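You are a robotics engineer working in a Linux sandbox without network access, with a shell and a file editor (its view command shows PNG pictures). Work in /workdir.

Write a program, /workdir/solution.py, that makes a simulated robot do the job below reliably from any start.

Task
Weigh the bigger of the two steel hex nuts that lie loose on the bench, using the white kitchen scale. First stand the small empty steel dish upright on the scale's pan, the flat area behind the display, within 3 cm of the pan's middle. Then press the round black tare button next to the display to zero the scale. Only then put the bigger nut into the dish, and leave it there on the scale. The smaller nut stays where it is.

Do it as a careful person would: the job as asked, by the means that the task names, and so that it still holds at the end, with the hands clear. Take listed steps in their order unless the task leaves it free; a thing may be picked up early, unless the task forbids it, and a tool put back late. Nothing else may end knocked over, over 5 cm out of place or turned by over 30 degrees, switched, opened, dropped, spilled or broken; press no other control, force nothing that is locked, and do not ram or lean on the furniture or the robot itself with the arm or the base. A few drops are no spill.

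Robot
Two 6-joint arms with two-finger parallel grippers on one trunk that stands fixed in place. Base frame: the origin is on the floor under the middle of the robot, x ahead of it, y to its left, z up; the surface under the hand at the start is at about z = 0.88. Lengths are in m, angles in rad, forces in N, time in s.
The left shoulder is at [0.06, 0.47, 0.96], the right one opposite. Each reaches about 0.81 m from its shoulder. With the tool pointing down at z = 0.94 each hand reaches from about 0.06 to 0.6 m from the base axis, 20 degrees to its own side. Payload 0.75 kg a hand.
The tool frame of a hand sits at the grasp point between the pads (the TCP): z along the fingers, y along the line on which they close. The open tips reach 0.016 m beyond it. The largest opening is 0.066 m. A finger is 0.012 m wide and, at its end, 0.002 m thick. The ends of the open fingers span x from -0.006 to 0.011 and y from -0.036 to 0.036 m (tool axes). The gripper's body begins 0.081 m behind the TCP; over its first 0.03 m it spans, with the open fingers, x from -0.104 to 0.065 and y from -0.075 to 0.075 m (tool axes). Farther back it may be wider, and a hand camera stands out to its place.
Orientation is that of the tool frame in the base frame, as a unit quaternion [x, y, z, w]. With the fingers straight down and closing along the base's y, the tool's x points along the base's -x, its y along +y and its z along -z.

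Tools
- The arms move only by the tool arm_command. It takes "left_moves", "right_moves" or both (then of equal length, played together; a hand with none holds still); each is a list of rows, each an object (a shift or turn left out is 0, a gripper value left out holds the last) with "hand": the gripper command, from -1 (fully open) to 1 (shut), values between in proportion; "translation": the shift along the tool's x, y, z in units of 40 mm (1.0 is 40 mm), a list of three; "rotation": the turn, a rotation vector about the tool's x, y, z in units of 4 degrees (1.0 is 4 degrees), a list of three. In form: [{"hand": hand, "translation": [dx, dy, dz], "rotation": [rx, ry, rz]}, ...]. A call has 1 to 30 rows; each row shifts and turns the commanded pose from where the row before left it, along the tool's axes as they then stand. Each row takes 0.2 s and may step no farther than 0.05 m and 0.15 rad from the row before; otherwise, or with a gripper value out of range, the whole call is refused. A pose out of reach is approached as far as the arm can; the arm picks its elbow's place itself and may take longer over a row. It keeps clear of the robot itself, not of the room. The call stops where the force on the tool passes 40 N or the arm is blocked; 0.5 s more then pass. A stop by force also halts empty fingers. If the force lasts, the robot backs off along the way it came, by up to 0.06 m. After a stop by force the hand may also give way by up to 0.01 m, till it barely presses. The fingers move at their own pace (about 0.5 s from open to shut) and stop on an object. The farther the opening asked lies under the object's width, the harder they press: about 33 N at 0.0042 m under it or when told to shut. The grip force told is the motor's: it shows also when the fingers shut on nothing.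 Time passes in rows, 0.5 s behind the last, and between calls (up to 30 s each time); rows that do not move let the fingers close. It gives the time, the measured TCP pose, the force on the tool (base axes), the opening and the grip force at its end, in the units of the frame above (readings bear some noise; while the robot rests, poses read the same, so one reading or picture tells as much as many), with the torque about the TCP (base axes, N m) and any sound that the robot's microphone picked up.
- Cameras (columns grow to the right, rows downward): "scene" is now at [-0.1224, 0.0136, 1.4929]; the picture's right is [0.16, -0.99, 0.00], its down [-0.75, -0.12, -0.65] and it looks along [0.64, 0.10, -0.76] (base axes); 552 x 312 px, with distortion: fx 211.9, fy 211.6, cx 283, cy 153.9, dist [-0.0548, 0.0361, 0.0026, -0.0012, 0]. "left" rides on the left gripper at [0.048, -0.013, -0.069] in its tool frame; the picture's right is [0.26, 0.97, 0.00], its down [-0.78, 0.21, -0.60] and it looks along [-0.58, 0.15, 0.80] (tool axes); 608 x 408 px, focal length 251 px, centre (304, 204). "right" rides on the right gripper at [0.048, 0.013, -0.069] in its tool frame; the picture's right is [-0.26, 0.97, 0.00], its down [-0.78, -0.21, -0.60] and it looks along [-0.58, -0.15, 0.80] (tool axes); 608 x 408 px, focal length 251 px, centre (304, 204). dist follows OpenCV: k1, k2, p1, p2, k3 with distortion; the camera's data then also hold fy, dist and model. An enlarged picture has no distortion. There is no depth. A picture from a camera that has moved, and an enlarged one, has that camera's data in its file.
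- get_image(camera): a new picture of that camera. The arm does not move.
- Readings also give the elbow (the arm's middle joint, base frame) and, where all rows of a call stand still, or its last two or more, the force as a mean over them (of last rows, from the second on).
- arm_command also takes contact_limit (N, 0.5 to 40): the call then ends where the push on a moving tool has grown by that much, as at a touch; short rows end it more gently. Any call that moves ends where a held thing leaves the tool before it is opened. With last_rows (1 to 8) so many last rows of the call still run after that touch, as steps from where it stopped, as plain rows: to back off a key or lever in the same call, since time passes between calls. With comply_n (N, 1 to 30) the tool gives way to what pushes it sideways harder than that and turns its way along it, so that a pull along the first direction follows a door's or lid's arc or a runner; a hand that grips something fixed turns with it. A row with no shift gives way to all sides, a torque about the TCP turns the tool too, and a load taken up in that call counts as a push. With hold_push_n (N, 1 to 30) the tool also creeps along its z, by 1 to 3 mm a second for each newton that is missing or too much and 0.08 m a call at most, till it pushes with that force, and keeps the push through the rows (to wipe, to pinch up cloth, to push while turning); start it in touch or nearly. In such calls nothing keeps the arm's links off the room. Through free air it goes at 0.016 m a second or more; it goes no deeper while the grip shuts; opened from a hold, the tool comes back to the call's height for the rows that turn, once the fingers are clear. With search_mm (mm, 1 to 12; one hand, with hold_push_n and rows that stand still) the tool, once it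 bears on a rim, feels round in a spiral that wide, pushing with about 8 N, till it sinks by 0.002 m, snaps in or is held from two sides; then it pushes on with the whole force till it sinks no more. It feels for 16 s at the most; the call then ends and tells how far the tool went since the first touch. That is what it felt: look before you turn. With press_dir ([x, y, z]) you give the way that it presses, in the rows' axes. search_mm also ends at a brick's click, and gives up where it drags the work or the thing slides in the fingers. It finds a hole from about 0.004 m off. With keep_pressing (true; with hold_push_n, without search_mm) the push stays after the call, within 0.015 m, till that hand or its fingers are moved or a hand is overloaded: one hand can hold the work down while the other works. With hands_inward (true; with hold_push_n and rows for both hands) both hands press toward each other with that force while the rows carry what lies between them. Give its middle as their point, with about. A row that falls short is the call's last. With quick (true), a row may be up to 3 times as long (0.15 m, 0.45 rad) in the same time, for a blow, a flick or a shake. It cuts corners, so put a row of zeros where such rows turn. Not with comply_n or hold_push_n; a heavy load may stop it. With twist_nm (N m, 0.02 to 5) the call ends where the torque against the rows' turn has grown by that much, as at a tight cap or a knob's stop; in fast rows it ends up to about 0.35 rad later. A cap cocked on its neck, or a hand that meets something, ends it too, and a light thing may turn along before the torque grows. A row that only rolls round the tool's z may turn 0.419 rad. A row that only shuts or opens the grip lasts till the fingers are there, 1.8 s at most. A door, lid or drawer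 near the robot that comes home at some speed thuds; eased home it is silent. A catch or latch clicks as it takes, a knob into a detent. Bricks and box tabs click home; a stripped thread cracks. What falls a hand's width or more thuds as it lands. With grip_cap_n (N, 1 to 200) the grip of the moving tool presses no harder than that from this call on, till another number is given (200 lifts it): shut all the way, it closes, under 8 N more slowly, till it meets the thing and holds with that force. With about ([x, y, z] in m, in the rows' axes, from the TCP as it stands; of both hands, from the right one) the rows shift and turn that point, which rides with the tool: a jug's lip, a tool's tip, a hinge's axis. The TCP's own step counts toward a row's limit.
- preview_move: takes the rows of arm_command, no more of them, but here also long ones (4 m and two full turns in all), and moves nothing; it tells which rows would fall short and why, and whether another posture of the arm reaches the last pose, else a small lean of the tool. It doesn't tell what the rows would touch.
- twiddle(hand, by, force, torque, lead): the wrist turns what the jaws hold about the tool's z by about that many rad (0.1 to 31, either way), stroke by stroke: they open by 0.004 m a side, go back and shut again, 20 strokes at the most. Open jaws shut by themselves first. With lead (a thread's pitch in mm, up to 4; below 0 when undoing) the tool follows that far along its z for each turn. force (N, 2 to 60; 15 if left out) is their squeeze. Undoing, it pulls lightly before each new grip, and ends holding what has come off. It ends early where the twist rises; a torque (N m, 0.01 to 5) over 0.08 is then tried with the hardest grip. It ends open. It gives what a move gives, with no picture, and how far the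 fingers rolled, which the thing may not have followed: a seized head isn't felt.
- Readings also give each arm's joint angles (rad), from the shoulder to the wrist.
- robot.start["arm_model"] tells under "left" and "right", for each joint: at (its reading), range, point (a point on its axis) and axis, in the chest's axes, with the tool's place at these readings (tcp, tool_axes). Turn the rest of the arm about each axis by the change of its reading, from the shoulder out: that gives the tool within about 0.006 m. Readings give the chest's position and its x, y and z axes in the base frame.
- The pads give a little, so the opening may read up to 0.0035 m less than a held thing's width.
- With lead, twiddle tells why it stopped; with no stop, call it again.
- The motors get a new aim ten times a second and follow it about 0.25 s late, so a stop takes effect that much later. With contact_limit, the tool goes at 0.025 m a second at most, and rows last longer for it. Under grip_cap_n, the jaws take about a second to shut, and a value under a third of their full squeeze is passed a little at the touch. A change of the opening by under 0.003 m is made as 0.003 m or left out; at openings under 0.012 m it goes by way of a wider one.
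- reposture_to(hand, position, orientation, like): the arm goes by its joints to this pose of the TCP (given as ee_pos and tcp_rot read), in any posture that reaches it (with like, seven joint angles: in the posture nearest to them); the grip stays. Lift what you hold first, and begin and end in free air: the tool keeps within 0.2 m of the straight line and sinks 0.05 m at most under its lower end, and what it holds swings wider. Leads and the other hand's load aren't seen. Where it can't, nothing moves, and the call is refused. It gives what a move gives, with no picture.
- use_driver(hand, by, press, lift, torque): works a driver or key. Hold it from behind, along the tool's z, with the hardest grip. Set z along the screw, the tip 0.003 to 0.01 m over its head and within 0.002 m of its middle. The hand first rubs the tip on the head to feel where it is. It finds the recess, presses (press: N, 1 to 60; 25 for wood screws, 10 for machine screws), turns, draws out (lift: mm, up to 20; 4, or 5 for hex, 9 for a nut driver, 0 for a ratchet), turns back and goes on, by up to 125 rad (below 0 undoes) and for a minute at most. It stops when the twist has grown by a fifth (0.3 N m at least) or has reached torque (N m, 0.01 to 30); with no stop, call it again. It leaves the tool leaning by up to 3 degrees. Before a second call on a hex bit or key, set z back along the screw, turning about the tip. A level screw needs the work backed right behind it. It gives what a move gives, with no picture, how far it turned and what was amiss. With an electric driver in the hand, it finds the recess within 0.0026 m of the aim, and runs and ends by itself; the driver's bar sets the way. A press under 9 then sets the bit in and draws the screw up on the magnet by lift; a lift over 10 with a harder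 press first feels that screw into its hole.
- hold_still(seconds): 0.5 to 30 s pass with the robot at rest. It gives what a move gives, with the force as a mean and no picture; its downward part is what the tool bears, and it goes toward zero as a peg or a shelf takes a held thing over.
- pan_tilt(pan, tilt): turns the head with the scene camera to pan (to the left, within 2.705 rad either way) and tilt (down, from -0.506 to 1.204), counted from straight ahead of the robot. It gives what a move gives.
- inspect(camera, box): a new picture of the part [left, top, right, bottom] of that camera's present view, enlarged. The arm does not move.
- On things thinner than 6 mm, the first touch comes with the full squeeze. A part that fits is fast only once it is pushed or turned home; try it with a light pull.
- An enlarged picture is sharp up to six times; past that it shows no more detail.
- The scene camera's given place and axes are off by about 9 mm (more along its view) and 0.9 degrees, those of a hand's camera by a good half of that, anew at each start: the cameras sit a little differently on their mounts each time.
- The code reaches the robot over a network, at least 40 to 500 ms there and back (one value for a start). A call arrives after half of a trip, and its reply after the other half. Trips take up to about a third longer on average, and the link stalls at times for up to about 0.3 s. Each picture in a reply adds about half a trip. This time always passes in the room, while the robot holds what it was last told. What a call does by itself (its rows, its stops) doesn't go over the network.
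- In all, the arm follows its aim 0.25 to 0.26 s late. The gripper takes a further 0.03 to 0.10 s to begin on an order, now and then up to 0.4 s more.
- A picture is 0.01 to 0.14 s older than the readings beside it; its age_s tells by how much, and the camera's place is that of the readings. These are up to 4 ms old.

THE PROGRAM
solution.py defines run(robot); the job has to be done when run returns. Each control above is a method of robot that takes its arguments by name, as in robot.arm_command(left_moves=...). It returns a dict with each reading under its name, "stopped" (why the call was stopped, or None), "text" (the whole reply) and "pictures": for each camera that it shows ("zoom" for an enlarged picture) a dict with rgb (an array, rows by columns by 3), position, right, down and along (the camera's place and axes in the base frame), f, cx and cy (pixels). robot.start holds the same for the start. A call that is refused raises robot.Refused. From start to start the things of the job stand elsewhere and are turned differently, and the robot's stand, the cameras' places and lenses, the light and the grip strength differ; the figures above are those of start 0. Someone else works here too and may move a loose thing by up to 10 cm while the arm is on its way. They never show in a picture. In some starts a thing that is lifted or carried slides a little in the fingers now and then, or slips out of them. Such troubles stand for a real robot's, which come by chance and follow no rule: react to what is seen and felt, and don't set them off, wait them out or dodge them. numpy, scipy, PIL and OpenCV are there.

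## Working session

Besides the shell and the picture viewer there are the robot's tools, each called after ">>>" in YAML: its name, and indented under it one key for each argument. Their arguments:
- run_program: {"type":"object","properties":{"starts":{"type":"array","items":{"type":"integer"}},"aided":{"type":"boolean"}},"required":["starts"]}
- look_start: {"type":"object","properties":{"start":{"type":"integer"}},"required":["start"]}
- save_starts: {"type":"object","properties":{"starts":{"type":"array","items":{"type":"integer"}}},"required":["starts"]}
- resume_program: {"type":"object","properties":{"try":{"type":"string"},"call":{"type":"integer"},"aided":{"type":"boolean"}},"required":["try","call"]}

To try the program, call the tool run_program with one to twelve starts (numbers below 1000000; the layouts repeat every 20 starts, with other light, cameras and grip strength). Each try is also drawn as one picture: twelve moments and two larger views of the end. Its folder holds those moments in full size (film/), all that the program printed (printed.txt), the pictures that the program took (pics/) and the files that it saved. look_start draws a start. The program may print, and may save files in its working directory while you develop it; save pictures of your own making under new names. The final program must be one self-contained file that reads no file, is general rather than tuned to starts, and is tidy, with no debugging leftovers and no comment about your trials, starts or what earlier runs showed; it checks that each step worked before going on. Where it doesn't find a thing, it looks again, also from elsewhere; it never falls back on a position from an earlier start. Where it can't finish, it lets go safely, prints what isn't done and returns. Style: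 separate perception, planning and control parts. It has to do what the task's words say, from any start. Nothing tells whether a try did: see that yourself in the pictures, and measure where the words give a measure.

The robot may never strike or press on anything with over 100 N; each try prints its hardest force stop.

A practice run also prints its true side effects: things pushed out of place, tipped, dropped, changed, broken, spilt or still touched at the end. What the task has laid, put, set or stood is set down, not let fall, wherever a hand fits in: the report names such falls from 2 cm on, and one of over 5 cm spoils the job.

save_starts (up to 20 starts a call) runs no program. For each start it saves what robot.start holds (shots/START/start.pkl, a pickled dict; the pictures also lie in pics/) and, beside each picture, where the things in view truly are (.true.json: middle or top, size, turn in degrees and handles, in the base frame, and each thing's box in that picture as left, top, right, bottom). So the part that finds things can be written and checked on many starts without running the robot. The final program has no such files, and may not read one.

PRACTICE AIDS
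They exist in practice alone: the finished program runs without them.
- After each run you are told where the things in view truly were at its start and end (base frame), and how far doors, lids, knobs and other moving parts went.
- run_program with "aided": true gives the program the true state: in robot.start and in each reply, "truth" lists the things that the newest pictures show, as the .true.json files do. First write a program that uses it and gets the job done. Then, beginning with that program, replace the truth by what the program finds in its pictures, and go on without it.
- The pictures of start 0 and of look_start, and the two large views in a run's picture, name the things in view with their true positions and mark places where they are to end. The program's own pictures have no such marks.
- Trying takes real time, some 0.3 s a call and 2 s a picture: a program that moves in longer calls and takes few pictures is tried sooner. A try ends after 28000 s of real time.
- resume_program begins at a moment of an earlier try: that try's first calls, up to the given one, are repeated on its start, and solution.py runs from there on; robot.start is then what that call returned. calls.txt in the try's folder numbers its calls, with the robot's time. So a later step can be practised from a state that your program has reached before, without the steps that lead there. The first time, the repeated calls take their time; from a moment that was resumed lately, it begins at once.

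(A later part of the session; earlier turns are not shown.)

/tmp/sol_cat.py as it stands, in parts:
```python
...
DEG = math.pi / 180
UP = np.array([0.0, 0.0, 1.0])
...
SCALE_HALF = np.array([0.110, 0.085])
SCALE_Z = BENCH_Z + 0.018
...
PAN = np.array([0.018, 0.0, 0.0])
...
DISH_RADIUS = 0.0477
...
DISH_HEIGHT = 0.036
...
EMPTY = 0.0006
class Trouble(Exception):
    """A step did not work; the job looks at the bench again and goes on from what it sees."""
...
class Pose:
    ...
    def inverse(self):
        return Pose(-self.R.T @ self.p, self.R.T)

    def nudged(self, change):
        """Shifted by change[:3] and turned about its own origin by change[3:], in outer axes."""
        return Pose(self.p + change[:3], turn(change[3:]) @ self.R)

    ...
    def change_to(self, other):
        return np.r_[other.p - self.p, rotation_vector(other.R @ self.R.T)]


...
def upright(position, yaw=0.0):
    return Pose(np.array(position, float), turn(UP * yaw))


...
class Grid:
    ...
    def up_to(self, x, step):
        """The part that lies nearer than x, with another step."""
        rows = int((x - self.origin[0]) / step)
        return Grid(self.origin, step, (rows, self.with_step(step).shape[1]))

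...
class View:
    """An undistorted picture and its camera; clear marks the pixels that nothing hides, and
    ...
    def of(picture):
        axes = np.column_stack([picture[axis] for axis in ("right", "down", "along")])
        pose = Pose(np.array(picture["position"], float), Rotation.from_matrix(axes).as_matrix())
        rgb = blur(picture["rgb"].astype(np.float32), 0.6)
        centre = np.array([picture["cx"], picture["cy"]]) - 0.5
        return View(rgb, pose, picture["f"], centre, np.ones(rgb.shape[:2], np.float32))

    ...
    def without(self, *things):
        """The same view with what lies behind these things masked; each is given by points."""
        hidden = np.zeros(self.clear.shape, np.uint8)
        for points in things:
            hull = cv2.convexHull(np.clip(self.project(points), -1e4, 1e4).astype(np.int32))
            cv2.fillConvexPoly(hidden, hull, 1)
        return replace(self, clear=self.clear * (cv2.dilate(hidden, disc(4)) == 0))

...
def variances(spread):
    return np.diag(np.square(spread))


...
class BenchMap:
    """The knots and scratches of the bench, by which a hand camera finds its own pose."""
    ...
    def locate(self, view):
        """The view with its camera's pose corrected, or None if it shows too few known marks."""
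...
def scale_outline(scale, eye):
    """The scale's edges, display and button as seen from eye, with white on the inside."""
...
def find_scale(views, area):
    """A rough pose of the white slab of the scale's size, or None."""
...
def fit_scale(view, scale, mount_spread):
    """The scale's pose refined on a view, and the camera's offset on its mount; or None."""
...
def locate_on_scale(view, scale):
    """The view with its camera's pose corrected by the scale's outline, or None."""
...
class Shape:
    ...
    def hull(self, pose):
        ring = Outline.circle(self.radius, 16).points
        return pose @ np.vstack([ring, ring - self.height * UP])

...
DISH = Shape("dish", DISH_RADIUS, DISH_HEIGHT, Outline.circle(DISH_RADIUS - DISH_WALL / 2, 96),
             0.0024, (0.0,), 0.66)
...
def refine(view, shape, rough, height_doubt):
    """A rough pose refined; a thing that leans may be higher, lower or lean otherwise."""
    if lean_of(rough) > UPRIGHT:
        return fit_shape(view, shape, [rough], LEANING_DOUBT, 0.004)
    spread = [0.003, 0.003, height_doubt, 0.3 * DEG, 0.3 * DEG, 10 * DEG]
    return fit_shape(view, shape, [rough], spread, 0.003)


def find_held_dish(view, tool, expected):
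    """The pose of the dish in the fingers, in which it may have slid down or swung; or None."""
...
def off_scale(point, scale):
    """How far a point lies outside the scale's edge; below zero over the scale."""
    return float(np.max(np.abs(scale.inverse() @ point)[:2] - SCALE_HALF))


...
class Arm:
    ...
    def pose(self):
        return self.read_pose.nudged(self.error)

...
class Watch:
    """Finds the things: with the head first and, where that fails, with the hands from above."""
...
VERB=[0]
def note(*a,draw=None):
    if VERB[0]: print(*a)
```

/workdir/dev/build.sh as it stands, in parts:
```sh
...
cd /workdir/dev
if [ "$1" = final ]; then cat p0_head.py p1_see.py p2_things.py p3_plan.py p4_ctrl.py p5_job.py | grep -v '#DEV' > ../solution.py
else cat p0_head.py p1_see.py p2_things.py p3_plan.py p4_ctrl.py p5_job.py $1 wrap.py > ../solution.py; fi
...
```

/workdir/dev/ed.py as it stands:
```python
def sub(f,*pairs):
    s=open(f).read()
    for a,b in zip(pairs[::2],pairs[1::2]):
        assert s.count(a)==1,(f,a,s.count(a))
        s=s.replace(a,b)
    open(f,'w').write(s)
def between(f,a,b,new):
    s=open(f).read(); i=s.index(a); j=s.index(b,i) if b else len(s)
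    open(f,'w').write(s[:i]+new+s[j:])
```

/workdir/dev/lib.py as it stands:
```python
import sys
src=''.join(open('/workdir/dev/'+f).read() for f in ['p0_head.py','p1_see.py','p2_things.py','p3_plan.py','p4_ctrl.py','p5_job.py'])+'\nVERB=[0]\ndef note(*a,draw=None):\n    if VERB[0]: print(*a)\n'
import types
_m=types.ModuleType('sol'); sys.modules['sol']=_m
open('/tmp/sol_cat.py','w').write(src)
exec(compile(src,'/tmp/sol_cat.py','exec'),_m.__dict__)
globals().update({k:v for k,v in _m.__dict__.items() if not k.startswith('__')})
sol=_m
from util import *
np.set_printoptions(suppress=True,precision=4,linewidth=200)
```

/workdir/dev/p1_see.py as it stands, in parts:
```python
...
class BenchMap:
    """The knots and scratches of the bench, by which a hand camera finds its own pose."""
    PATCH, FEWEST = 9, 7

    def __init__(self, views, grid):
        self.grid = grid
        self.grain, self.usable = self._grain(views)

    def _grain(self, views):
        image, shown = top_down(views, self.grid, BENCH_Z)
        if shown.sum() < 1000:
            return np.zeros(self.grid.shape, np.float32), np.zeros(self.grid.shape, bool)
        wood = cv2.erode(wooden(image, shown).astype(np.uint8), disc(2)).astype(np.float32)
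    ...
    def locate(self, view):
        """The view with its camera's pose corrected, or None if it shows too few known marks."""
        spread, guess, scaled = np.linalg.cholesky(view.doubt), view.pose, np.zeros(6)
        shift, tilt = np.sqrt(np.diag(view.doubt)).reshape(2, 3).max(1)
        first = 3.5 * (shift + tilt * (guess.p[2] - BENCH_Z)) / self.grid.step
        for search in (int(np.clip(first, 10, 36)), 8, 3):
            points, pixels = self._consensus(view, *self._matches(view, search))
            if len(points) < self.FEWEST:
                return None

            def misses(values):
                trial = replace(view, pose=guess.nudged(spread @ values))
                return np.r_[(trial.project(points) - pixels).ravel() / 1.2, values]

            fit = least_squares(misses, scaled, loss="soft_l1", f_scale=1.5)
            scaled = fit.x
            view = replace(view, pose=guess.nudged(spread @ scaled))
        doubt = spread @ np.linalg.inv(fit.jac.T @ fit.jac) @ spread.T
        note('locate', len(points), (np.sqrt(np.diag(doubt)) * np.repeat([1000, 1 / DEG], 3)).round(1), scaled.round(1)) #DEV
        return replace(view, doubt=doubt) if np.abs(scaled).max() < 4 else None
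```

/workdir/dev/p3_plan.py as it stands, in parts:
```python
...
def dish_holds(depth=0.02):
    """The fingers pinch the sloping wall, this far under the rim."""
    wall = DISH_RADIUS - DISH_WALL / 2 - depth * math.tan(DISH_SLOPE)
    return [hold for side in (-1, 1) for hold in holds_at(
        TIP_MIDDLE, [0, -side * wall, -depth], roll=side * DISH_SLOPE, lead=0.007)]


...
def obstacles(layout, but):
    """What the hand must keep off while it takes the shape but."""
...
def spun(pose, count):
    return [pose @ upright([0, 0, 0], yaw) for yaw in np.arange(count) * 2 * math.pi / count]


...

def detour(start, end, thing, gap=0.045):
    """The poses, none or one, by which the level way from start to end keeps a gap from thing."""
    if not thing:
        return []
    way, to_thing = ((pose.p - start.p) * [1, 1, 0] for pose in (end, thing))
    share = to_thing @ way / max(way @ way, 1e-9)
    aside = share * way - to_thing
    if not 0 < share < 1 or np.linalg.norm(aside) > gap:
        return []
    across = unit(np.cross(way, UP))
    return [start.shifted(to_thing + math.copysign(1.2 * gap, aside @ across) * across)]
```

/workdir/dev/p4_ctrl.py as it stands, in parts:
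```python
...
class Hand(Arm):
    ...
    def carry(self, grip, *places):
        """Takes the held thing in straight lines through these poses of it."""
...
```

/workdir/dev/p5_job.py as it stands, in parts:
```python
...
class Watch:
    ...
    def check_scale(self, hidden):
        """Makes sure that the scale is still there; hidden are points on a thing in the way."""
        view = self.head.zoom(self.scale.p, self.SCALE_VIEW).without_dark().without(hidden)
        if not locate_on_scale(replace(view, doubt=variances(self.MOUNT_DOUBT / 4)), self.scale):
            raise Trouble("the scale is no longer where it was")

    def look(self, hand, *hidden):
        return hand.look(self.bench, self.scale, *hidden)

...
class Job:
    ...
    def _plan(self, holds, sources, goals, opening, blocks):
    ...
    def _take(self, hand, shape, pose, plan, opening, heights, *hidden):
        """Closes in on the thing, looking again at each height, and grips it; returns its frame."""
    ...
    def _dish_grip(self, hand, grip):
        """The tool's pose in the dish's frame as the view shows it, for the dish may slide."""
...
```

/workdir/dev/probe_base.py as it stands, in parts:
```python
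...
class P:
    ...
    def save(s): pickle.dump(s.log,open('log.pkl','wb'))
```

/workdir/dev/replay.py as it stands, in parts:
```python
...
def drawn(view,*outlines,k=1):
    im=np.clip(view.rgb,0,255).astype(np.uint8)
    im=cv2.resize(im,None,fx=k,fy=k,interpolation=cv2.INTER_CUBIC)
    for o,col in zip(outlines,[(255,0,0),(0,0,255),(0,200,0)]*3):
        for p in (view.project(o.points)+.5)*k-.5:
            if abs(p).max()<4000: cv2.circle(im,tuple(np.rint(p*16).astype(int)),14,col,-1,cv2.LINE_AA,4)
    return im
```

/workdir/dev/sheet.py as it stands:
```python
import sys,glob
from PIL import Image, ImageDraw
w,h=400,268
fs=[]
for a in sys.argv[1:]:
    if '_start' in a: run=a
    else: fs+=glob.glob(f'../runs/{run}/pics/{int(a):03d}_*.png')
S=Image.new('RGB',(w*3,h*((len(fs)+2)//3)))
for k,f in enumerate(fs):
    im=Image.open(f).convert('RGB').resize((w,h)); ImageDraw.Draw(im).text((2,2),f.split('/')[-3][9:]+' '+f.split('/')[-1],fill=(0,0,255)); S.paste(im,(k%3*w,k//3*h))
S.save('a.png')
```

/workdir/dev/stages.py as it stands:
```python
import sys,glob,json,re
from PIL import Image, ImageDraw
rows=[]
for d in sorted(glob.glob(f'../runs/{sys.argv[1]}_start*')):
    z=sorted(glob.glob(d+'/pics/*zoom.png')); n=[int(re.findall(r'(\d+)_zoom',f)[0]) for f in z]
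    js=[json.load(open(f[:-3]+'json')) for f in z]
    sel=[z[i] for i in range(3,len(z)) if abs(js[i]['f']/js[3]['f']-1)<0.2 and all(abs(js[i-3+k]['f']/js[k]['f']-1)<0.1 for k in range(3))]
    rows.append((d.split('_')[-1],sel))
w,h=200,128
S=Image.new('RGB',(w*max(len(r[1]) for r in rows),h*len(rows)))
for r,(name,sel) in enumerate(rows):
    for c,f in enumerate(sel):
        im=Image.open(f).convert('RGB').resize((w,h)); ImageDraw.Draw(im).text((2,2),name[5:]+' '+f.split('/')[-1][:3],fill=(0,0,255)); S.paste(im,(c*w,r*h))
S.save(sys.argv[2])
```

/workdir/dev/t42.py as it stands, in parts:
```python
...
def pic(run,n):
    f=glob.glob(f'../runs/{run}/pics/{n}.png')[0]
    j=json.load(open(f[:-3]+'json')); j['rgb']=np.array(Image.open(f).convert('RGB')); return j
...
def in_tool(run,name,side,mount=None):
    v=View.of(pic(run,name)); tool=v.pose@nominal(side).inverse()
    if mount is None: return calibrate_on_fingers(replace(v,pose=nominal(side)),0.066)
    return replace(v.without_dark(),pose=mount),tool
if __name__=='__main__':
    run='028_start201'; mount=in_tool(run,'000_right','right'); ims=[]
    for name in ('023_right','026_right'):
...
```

View /workdir/dev/a.png

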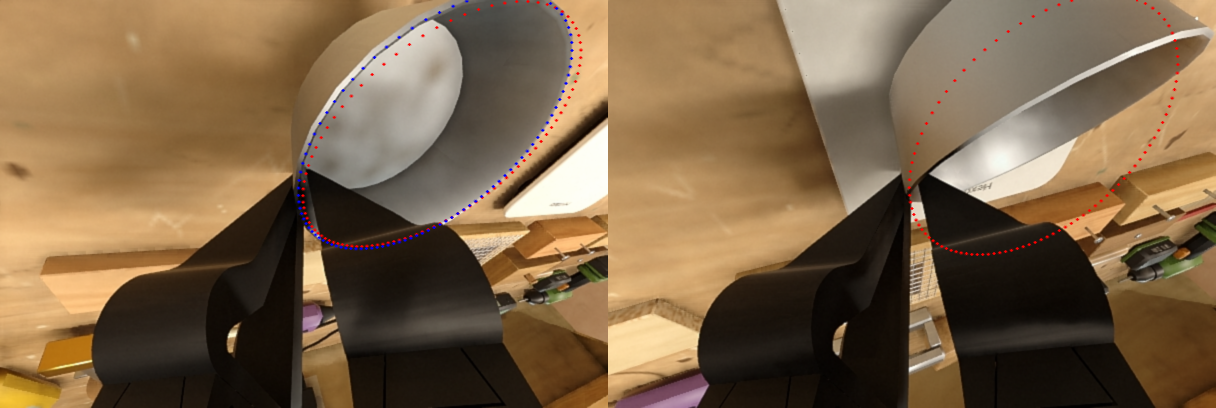

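```bash
cd /workdir/dev && sed -n '/def _dish_grip/,/def press_tare/p' p5_job.py; grep -h " held" ../runs/01[456]_*/notes.txt ../runs/026_*/notes.txt | grep -v TROUBLE | sed 's/^\[[^]]*\] //' > /tmp/held.txt; wc -l < /tmp/held.txt; grep -c None /tmp/held.txt; head -4 /tmp/held.txt; grep -n "def locate_on_scale" -A10 p2_things.py; grep -h -B1 "rimshare 0.025" ../runs/026_*/notes.txt | head -3;  grep -h -B3 "rimshare 0.025" ../runs/026_*/notes.txt | grep on_scale
```

```text
    def _dish_grip(self, hand, grip):
        """The tool's pose in the dish's frame as the view shows it, for the dish may slide."""
        if hand.opening < EMPTY:
            raise Trouble("the dish is not in the fingers")
        view = self.watch.look(hand, DISH.hull(hand.pose @ grip.inverse()))
        dish = find_held_dish(view, hand.pose, hand.pose @ grip.inverse())
        note('held', dish and ((hand.pose @ grip.inverse()).change_to(dish) * np.repeat([1000, 1 / DEG], 3)).round(1)) #DEV
        return dish.inverse() @ hand.pose if dish else grip

    def place_dish(self, layout):
        opening, clearance = 0.028, 0.018
        goals = spun(layout.scale @ upright(PAN + DISH_HEIGHT * UP), 24)
        plan, hand = self._plan(dish_holds(), spun(layout.dish, 24), goals, opening,
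                                obstacles(layout, DISH))
        source = self._take(hand, DISH, layout.dish, plan, opening, (0.09, 0.035))
        above = plan.goal.lifted(clearance)
        hand.carry(plan.grip, source.lifted(above.p[2] - source.p[2]))
        grip = self._dish_grip(hand, plan.grip)
        hand.carry(grip, above)
        grip = self._dish_grip(hand, grip)
        self.watch.check_scale(DISH.hull(hand.pose @ grip.inverse()))
        hand.carry(grip, plan.goal.lifted(0.003))
        note('expect', (plan.goal @ grip).p.round(4)) #DEV
        hand.set_down()

    def press_tare(self, layout):
55
0
move left [0.4378 0.1019 0.9334] miss [ 37.4 121.2   1.    0.6  -0.4  -3.3] F [1.1, -0.9, 0.8] w 0.0 0.732 stopped in row 10 (left hand): the held thing left the tool; the commanded pose is now the measured one
held [-1.5 -1.1 -3.3  0.3  0.7  1.5]
held [ 0.3  0.1 -0.4 -0.3 -1.4 -0.7]
held [ 4.4 -1.  -0.1  1.6  1.6 -2.1]
50:def locate_on_scale(view, scale):
51-    """The view with its camera's pose corrected by the scale's outline, or None."""
52-    outline = scale_outline(scale, view.pose.p)
53-    fit = fit_outline(lambda change: (replace(view, pose=view.pose.nudged(change)), outline),
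54-                      view.doubt, (14, 8, 4, 3, 3), signed=True)
55-    note('on_scale', round(fit.shown, 2), round(fit.support, 2), (fit.change[:3] * 1000).round(1), (fit.change[3:] / DEG).round(2)) #DEV
56-    if fit.shown < 0.06 or fit.support < 0.6:
57-        return None
58-    return replace(view, pose=view.pose.nudged(fit.change), doubt=fit.covariance)
59-
60-
[40 49s] fix [ 0.  -0.2 -0.2  0.   0.  -0. ]
[40 49s] rimshare 0.025 0.14 None
--
[40 49s] on_scale 0.5 0.92 [ 0.1 -0.2 -0.2] [ 0.    0.04 -0.  ]
[41 49s] on_scale 0.29 1.0 [-0.1  0.2  0.2] [ 0.02  0.01 -0.04]
[41 46s] on_scale 0.64 0.75 [-0.4  0.2 -0. ] [-0.05 -0.06  0.02]
[40 43s] on_scale 0.47 0.97 [ 0.3 -0.  -0.2] [0.01 0.01 0.21]
[52 75s] on_scale 0.27 1.0 [-0.2  0.1 -0.8] [-0.03  0.05  0.02]
[40 49s] on_scale 0.41 1.0 [ 0.4  0.2 -0.5] [ 0.01  0.16 -0.02]
```

```bash
cd /workdir/dev && cat > t43.py <<'E'
from t42 import *
run='028_start208'; mount=in_tool(run,'000_right','right'); ims=[]; VERB[0]=1
scale=upright([.34,.01,SCALE_Z]); dish=upright([.368,.012,SCALE_Z+DISH_HEIGHT]); err=np.zeros(6)
for name,d in (('045_right',[.012]*3+[4*DEG]*3),('045_right',[.004]*3+[1*DEG]*3),('047_right',[.0015]*3+[.4*DEG]*3),('049_right',[.0015]*3+[.4*DEG]*3)):
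    v,tool=in_tool(run,name,'right',mount)
    v=replace(v,pose=tool.nudged(err)@mount,doubt=variances(d)).without(DISH.hull(dish))
    w=locate_on_scale(v,scale)
    if w: err=tool.change_to(w.pose@mount.inverse())
    u=w or v; ims.append(drawn(replace(u,rgb=u.rgb*(0.6+0.4*u.clear[...,None])),scale_outline(scale,u.pose.p)))
Image.fromarray(np.hstack(ims[-2:])).save('a.png')
E
python t43.py
```

```text
on_scale 0.7 0.87 [ 1.5 -0.4 -4. ] [-0.81 -1.72 -0.52]
on_scale 0.67 0.88 [-0.1 -0.  -0.1] [ 0.01 -0.04 -0.  ]
on_scale 0.61 0.86 [ 0.1  0.2 -0.3] [-0.07 -0.07  0.18]
on_scale 0.45 0.88 [-0.4 -0.1  0.7] [-0.05  0.05  0.2 ]
```

View /workdir/dev/a.png

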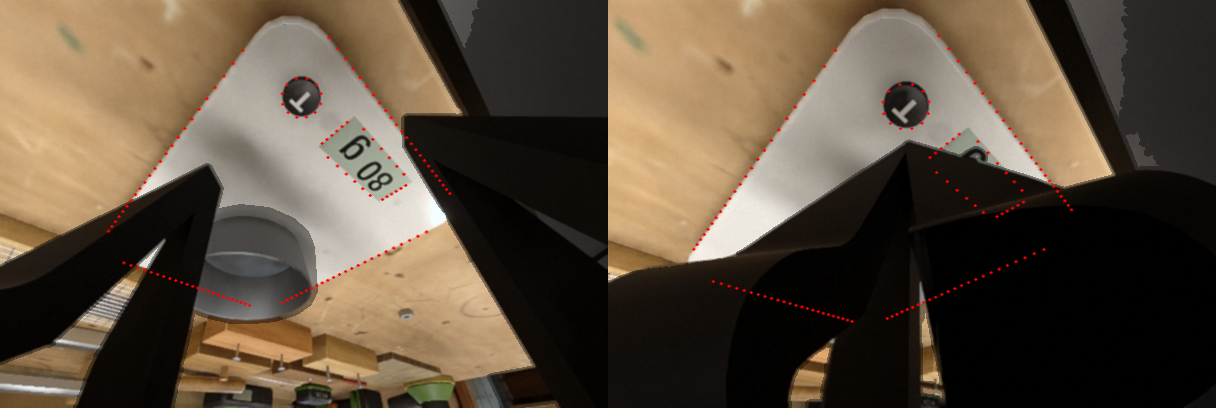

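```bash
cd /workdir/dev && cat > t44.py <<'E'
from t42 import *
run='028_start208'; mount=in_tool(run,'000_right','right'); VERB[0]=1
Z=lambda n:View.of(pic(run,f'{n:03d}_zoom'))
tiles=[Z(n) for n in (6,7,8)]; rough=find_scale(tiles,Watch.AREA)
scale,off=fit_scale(Z(9),rough,Watch.MOUNT_DOUBT)
views=[replace(Z(n),pose=Z(n).pose@off) for n in (40,37,38,39)]
bench=BenchMap(views,Watch.AREA.up_to(scale.p[0]+SCALE_HALF[0],0.0015))
dish=refine(replace(Z(41),pose=Z(41).pose@off),DISH,scale@upright(PAN+[.01,0,DISH_HEIGHT]),.001)
err=np.zeros(6); doubt=variances([.007]*3+[2*DEG]*3); ims=[]
for name in ('045_right','047_right','049_right'):
    v,tool=in_tool(run,name,'right',mount); print(name)
    v=replace(v,pose=tool.nudged(err)@mount,doubt=doubt).without(DISH.hull(dish))
    b=bench.locate(v); print(' bench',b and (v.pose.change_to(b.pose)*np.repeat([1e3,1/DEG],3)).round(2), b and (np.sqrt(np.diag(b.doubt))*np.repeat([1e3,1/DEG],3)).round(2))
    w=locate_on_scale(b or v,scale); u=w or b or v
    err=tool.change_to(u.pose@mount.inverse()); doubt=u.doubt+variances(np.repeat([.0014,.4*DEG],3))
E
python t44.py 2>&1 | tail -12
```

```text
045_right
locate 36 [1.1 1.1 1.1 0.2 0.3 0.1] [-2.2 -0.5 -0.1 -0.9 -0.8 -1.2]
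 bench [-15.32  -3.3   -0.97  -1.7   -1.56  -2.32] [1.07 1.05 1.1  0.18 0.32 0.13]
on_scale 0.75 0.9 [-0.6  1.   0.3] [-0.14 -0.07 -0.09]
047_right
locate 23 [0.6 0.7 0.8 0.2 0.2 0.1] [ 0.1 -2.3 -0.5  0.6  0.1  1.1]
 bench [ 0.22 -3.37 -0.82  0.3   0.01  0.46] [0.62 0.66 0.82 0.15 0.24 0.12]
on_scale 0.62 0.67 [0.4 0.6 1. ] [-0.1   0.24 -0.08]
049_right
locate 8 [0.9 1.  1.4 0.4 0.4 0.3] [ 0.5  0.4 -1.6  0.5 -0.5 -0.8]
 bench [ 0.71  0.51 -2.26  0.25 -0.28 -0.34] [0.85 0.99 1.41 0.38 0.37 0.27]
on_scale 0.46 0.54 [-1.5  0.4  2.3] [-0.08  0.24  0.19]
```

```bash
cd /workdir/dev && python - <<'E'
from ed import *
sub('p1_see.py','''    PATCH, FEWEST = 9, 7
''','''    PATCH, FEWEST = 9, 7
    OWN_DOUBT = variances([0.002] * 3 + [0.25 * DEG] * 3)
''','''return replace(view, doubt=doubt) if''','''return replace(view, doubt=doubt + self.OWN_DOUBT) if''')
sub('p3_plan.py','''def detour(''','''def short_of_scale(start, end, scale, gap):
    """The poses, none or one, at which the way from start to end last is this gap off the scale."""
    poses = [start.nudged(start.change_to(end) * share) for share in np.linspace(0.1, 1, 37)]
    return [pose for pose in poses if off_scale(pose.p, scale) > gap][-1:]


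def detour(''')
between('p5_job.py','    def _dish_grip(','''        hand.carry(grip, plan.goal.lifted(0.003))''','''    def _dish_grip(self, hand, grip):
        """The tool's pose in the dish's frame, for the dish may slide; None if it hangs askew."""
        if hand.opening < EMPTY:
            raise Trouble("the dish is not in the fingers")
        view = self.watch.look(hand, DISH.hull(hand.pose @ grip.inverse()))
        dish = find_held_dish(view, hand.pose, hand.pose @ grip.inverse())
        note('held', dish and ((hand.pose @ grip.inverse()).change_to(dish) * np.repeat([1000, 1 / DEG], 3)).round(1)) #DEV
        return dish and dish.inverse() @ hand.pose

    def place_dish(self, layout):
        opening, clearance = 0.028, 0.024
        goals = spun(layout.scale @ upright(PAN + DISH_HEIGHT * UP), 24)
        plan, hand = self._plan(dish_holds(), spun(layout.dish, 24), goals, opening,
                                obstacles(layout, DISH))
        source = self._take(hand, DISH, layout.dish, plan, opening, (0.09, 0.035))
        above, grip = plan.goal.lifted(clearance), plan.grip
        lifted = source.lifted(above.p[2] - source.p[2])
        for place in [lifted] + short_of_scale(lifted, above, layout.scale, DISH_RADIUS + 0.005):
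            hand.carry(grip, place)
            grip = self._dish_grip(hand, grip)
            if not grip:
                raise Trouble("the dish hangs askew in the fingers")
        hand.carry(grip, above)
        grip = self._dish_grip(hand, grip) or grip
        self.watch.check_scale(DISH.hull(hand.pose @ grip.inverse()))
''')
E
python t44.py 2>&1 | grep on_scale; ./build.sh; sed -n '/def withdraw/,/^class Head/p' p4_ctrl.py; python stages.py 028 b.png; python - <<'E'
from PIL import Image
b=Image.open('b.png'); b.resize((b.width*3//4,b.height*3//4)).save('b.png')
E
```

```text
on_scale 0.74 0.93 [-0.5  0.3 -0.6] [ 0.09 -0.1   0.02]
on_scale 0.61 0.89 [-0.2  2.3 -1.4] [ 0.12 -0.11 -0.05]
on_scale 0.46 0.95 [-1.2  2.   1.5] [-0.03  0.13 -0.16]
1571 ../solution.py
    def withdraw(self):
        """Puts back what the hand still holds; then rises and goes home."""
        if self.taken_at and self.opening > EMPTY:
            raised = self.within_reach(self.pose.lifted(0.012))
            above = self.within_reach(self.taken_at.lifted(raised.p[2] - self.taken_at.p[2]))
            self.move(raised, above, self.taken_at.lifted(0.003), step=0.01)
            self.set_down()
        self.taken_at = None
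        if self.pose.p[2] < BENCH_Z + 0.1:
            self.move(*(self.within_reach(self.pose.lifted(rise)) for rise in (0.05, 0.09)),
                      step=0.012)
        if np.linalg.norm(self.pose.p - self.home.p) > 0.03:
            self.move(self.home, step=0.03, opening=MAX_OPENING)


class Head:
```

View /workdir/dev/b.png

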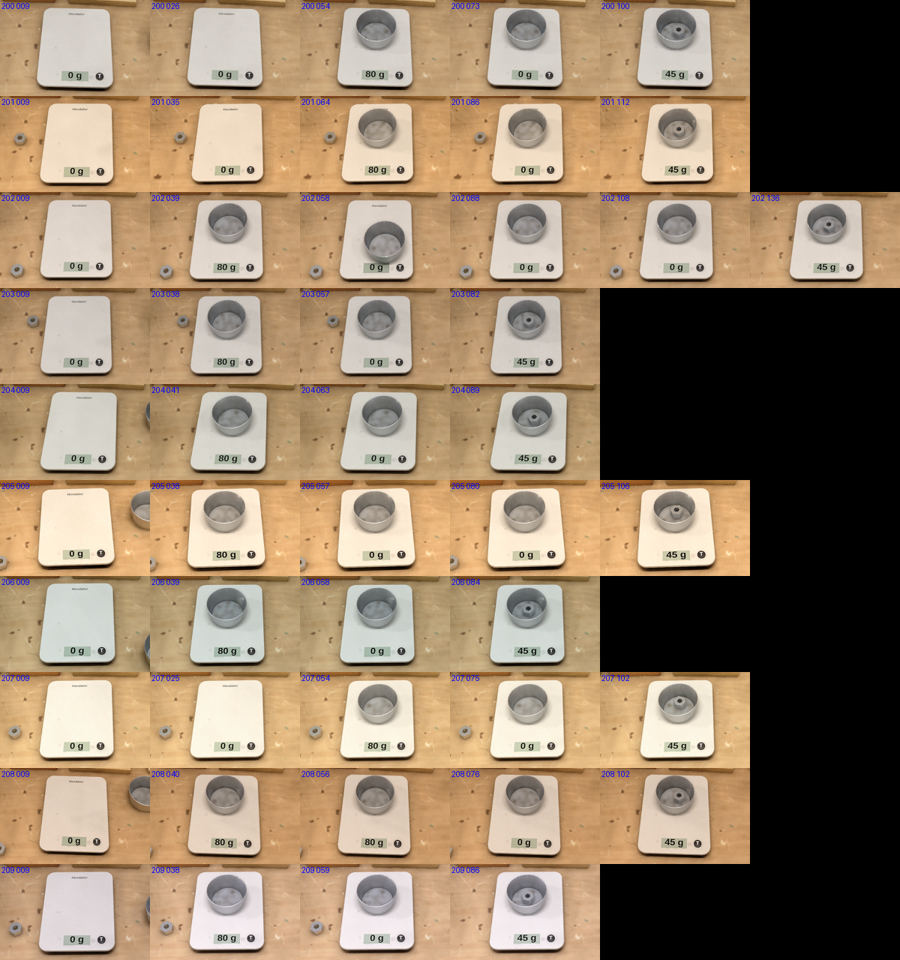

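```bash
cd /workdir/dev && ls ../runs/028_start202/pics | grep -E '^0(4|5).*(left|right).png' | tr '\n' ' '; ls ../runs/028_start205/pics | grep -E '^0(6|7).*(left|right).png' | tr '\n' ' '; A=$(ls ../runs/028_start202/pics | grep -E '^0(4|5).*(left|right).png' | cut -c1-3 | tr '\n' ' '); B=$(ls ../runs/028_start205/pics | grep -E '^0(6|7).*(left|right).png' | cut -c1-3 | tail -3| tr '\n' ' '); python sheet.py 028_start202 $A 028_start205 $B
```

```text
044_left.png 046_left.png 048_left.png 062_left.png 064_left.png 069_left.png 
```

View /workdir/dev/a.png

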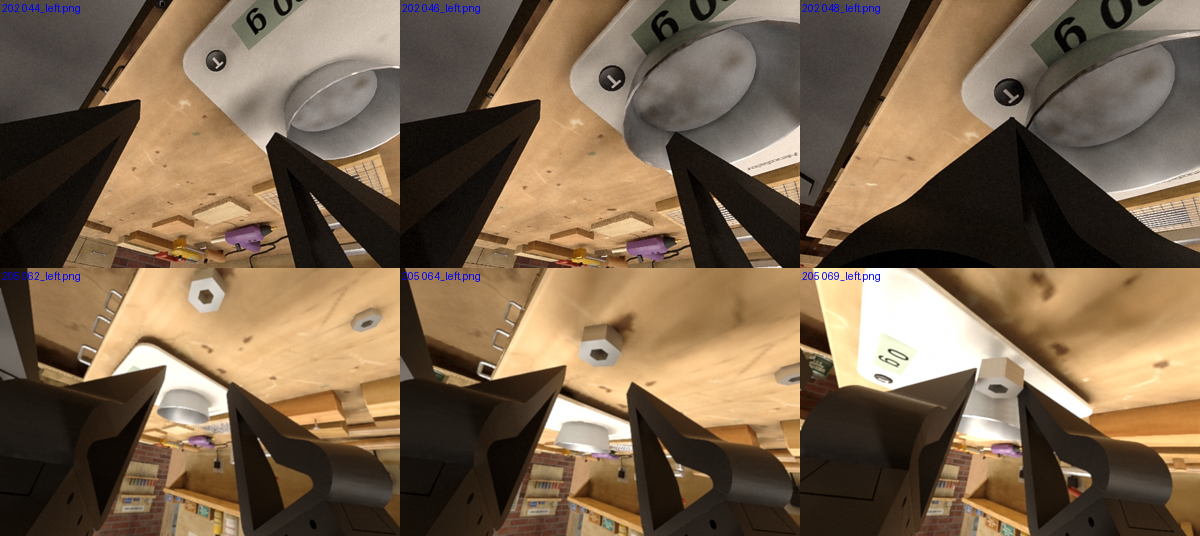

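```bash
cd /workdir/dev && wc -l p*.py && cat p4_ctrl.py
```

```text
  196 p0_head.py
  282 p1_see.py
  341 p2_things.py
  209 p3_plan.py
  250 p4_ctrl.py
  262 p5_job.py
   18 probe3.py
   12 probe4.py
   15 probe5.py
   39 probe_base.py
 1624 total


# ===================================================================================== control

class Link:
    """The robot's controls, and its latest readings."""

    def __init__(self, robot):
        self.robot = robot
        self.readings = dict(robot.start)

    def call(self, control, **arguments):
        try:
            reply = getattr(self.robot, control)(**arguments)
        except self.robot.Refused as refusal:
            raise Trouble(f"the robot refused {control}: {refusal}") from refusal
        self.readings.update(reply)
        return reply

    def picture(self, camera, box=None):
        if box is None:
            return self.call("get_image", camera=camera)["pictures"][camera]
        box = [int(round(edge)) for edge in box]
        return self.call("inspect", camera=camera, box=box)["pictures"]["zoom"]


class Arm:
    """One arm, moved in the bench's true frame, with its joints' friction made up for."""
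    # How far each joint trails its command by friction, and how that and its sag under the
    # arm's weight grow for each metre that the wrist is out from the shoulder.
    FRICTION = np.array([0.14, 0.42, 0.48, 0.15, 0.27, 0.13]) * DEG
    FRICTION_GROWTH = np.array([0, 1.4, 0, 0, 0, 0]) * DEG
    SAG_GROWTH = np.array([0, -2.9, 1.0, 0, 0, 0]) * DEG
    ROW_SHIFT, ROW_TURN, MOST_ROWS = 0.04, 4 * DEG, 30

    def __init__(self, link, side):
        self.link, self.side = link, side
        self.chain = Chain(link.readings["arm_model"][side], link.readings["chest position"])
        self.error = np.zeros(6)
        self.commanded = self.read_pose
        self.slack = np.zeros(6)

    def reading(self, name):
        return self.link.readings[f"{self.side}_{name}"]

    @property
    def read_pose(self):
        return Pose(np.array(self.reading("ee_pos"), float),
                    Rotation.from_quat(self.reading("tcp_rot")).as_matrix())

    @property
    def pose(self):
        return self.read_pose.nudged(self.error)

    @property
    def joints(self):
        return np.array(self.reading("joint angles"))[self.chain.used]

    @property
    def opening(self):
        return self.reading("width")

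    def correct(self, true_pose):
        self.error = self.read_pose.change_to(true_pose)

    def as_read(self, true_pose):
        return true_pose.nudged(-self.error)

    def _lead(self, pose, slack):
        """How far the joints' commands must be ahead; slack tells which way each last went."""
        out = self.chain.outreach(pose)
        return out * self.SAG_GROWTH + slack * (self.FRICTION + out * self.FRICTION_GROWTH)

    def _commands(self, targets, step):
        """Commanded poses, a row apart, that take the arm straight from target to target."""
        here = self.read_pose
        joints = self.chain.solve(here, self.joints)
        lag = self.chain.solve(self.commanded, joints) - joints - self._lead(here, self.slack)
        slack, commands = self.slack, []
        for target in map(self.as_read, targets):
            change = here.change_to(target)
            count = math.ceil(max(np.linalg.norm(change[:3]) / step,
                                  np.linalg.norm(change[3:]) / (3.3 * step), 1))
            for share in np.arange(1, count + 1) / count:
                pose = here.nudged(change * share)
                following = self.chain.solve(pose, joints)
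                slack = np.clip(slack + (following - joints) / (0.08 * DEG), -1, 1)
                joints = following
                command, _ = self.chain.forward(joints + lag + self._lead(pose, slack))
                commands.append((command, slack))
            here = target
        return commands

    def _play(self, commands, opening=None, **options):
        """Sends commanded poses as rows; returns why the robot stopped, or None."""
        for first in range(0, len(commands), self.MOST_ROWS):
            rows = []
            for pose, self.slack in commands[first:first + self.MOST_ROWS]:
                step, self.commanded = self.commanded.inverse() @ pose, pose
                shift, spin = step.p / self.ROW_SHIFT, rotation_vector(step.R) / self.ROW_TURN
                rows.append({"translation": shift.round(5).tolist(),
                             "rotation": spin.round(5).tolist()})
            if opening is not None:
                rows[0]["hand"] = float(np.clip(1 - 2 * opening / MAX_OPENING, -1, 1))
            reply = self.link.call("arm_command", **{f"{self.side}_moves": rows}, **options)
            fell_short = [key for key in reply if "out of reach" in key]
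            stopped = reply["stopped"] or next(iter(fell_short), None)
            if stopped or options:
                self.commanded = self.read_pose
                return stopped
        return None

    def effort(self, pose):
        return self.chain.effort(self.as_read(pose))

    def within_reach(self, pose):
        return self.chain.within_reach(self.as_read(pose)).nudged(self.error)

    def move(self, *targets, step=0.022, opening=None):
        commands = self._commands(targets, step)
        stopped = self._play(commands + commands[-1:], opening)
        note('move', self.side, targets[-1].p.round(4), 'miss', (targets[-1].change_to(self.pose) * np.repeat([1000, 1 / DEG], 3)).round(1), 'F', self.reading('force'), 'w', self.opening, round(self.chain.stretch(self.read_pose), 3), stopped) #DEV
        if stopped:
            raise Trouble(f"the {self.side} arm was stopped ({stopped})")

    def settle(self, *targets):
        """Moves slowly, and corrects what the move left over."""
        self.move(*targets, step=0.008)
        for _ in range(2):
            if np.linalg.norm(self.pose.p - targets[-1].p) > 0.0015:
                self.move(targets[-1])

    def grip(self, opening):
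        self._play([(self.commanded, self.slack)] * 2, opening)
        note('grip', opening, self.opening, self.reading('grasp_force')) #DEV

    def push_down(self, force):
        """Creeps straight down till it presses with that force."""
        before = self.pose #DEV
        stopped = self._play([(self.commanded, self.slack)] * 8, hold_push_n=force,
                             press_dir=(-UP @ self.commanded.R).round(4).tolist())
        note('push', force, (before.change_to(self.pose) * np.repeat([1000, 1 / DEG], 3)).round(1), self.pose.p.round(4), 'F', self.reading('force'), stopped) #DEV
        if stopped:
            print(f"The {self.side} hand stopped pressing ({stopped}).")


class Hand(Arm):
    """An arm with its camera, which tells where the hand truly is."""
    HOME = np.array([0.33, 0.34, BENCH_Z + 0.27])

    def __init__(self, link, side):
        super().__init__(link, side)
        self.home = Pose(self.HOME * [1, 1 if side == "left" else -1, 1], tool_axes())
        self.mount = self._calibrated(link.readings["pictures"][side])
        self.fixed_at, self.doubt = self.read_pose, variances([0.016] * 3 + [4 * DEG] * 3)
        self.sees_scale = False
        self.taken_at = None

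    def _calibrated(self, picture):
        view = View.of(picture)
        on_tool = replace(view, pose=self.read_pose.inverse() @ view.pose)
        return calibrate_on_fingers(on_tool, self.opening)

    def _doubt(self):
        """The covariance of the believed pose, which grows with the way from the last fix."""
        change = self.fixed_at.change_to(self.read_pose)
        way = min(np.linalg.norm(change[:3]) / 0.5 + np.linalg.norm(change[3:]) / 2, 1.0)
        return self.doubt + variances(np.repeat([0.001 + 0.006 * way, (0.3 + 1.4 * way) * DEG], 3))

    def look(self, bench, scale, *hidden):
        """The hand's view; the bench's marks and the scale in it correct the believed pose.

        Each of hidden holds points on a thing that is in the way.
        """
        picture = self.link.picture(self.side)
        self.mount = self.mount or self._calibrated(picture)
        if not self.mount:
            raise Trouble(f"the {self.side} camera does not show the fingertips")
        view = View.of(picture).without_dark()
        view = replace(view, pose=self.pose @ self.mount, doubt=self._doubt())
        free = view.without(*hidden)
        on_bench = bench.locate(free)
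        on_both = locate_on_scale(on_bench or free, scale)
        self.sees_scale = bool(on_both)
        fixed = on_both or on_bench
        if fixed:
            before = self.pose #DEV
            self.correct(fixed.pose @ self.mount.inverse())
            self.fixed_at, self.doubt = self.read_pose, fixed.doubt
            note('fix', (before.change_to(self.pose) * np.repeat([1000, 1 / DEG], 3)).round(1)) #DEV
        return replace(view, pose=self.pose @ self.mount)

    def take(self):
        self.grip(0.0)
        self.taken_at = self.pose

    def carry(self, grip, *places):
        """Takes the held thing in straight lines through these poses of it."""
        here, targets = self.pose @ grip.inverse(), []
        for place in places:
            change = here.change_to(place)
            count = math.ceil(np.linalg.norm(change[3:]) / (20 * DEG))
            targets += [here.nudged(change * k / count) @ grip for k in range(1, count)]
            targets.append(place @ grip)
            here = place
        self.move(*targets, step=0.015)

    def set_down(self):
        """Lowers the held thing the last millimetres till it rests, and lets go."""
        self.push_down(2.5)
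        self.grip(self.opening + (0.008 if self.opening > 0.015 else 0.018))
        note('released', self.pose.p.round(4)) #DEV
        self.taken_at = None

    def withdraw(self):
        """Puts back what the hand still holds; then rises and goes home."""
        if self.taken_at and self.opening > EMPTY:
            raised = self.within_reach(self.pose.lifted(0.012))
            above = self.within_reach(self.taken_at.lifted(raised.p[2] - self.taken_at.p[2]))
            self.move(raised, above, self.taken_at.lifted(0.003), step=0.01)
            self.set_down()
        self.taken_at = None
        if self.pose.p[2] < BENCH_Z + 0.1:
            self.move(*(self.within_reach(self.pose.lifted(rise)) for rise in (0.05, 0.09)),
                      step=0.012)
        if np.linalg.norm(self.pose.p - self.home.p) > 0.03:
            self.move(self.home, step=0.03, opening=MAX_OPENING)


class Head:
    """The scene camera, which looks at parts of the bench in enlarged pictures."""
    TILT = 0.9

    def __init__(self, link):
        self.link = link
        self.mount = pose_of(np.zeros(6))
        self.pan = self.whole = None

    def aim(self, pan):
        if pan != self.pan:
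            self.link.call("pan_tilt", pan=pan, tilt=self.TILT)
            self.pan, self.whole = pan, View.of(self.link.picture("scene"))

    def zoom(self, centre, half):
        corners = Grid.around(centre, half, 1.99 * half).points(centre[2]).reshape(-1, 3)
        pixels = replace(self.whole, pose=self.whole.pose @ self.mount).project(corners)
        size = np.array(self.whole.rgb.shape[1::-1])
        box = np.r_[np.clip(pixels.min(0), 0, size - 20), np.clip(pixels.max(0), 20, size)]
        view = View.of(self.link.picture("scene", box))
        return replace(view, pose=view.pose @ self.mount)
```

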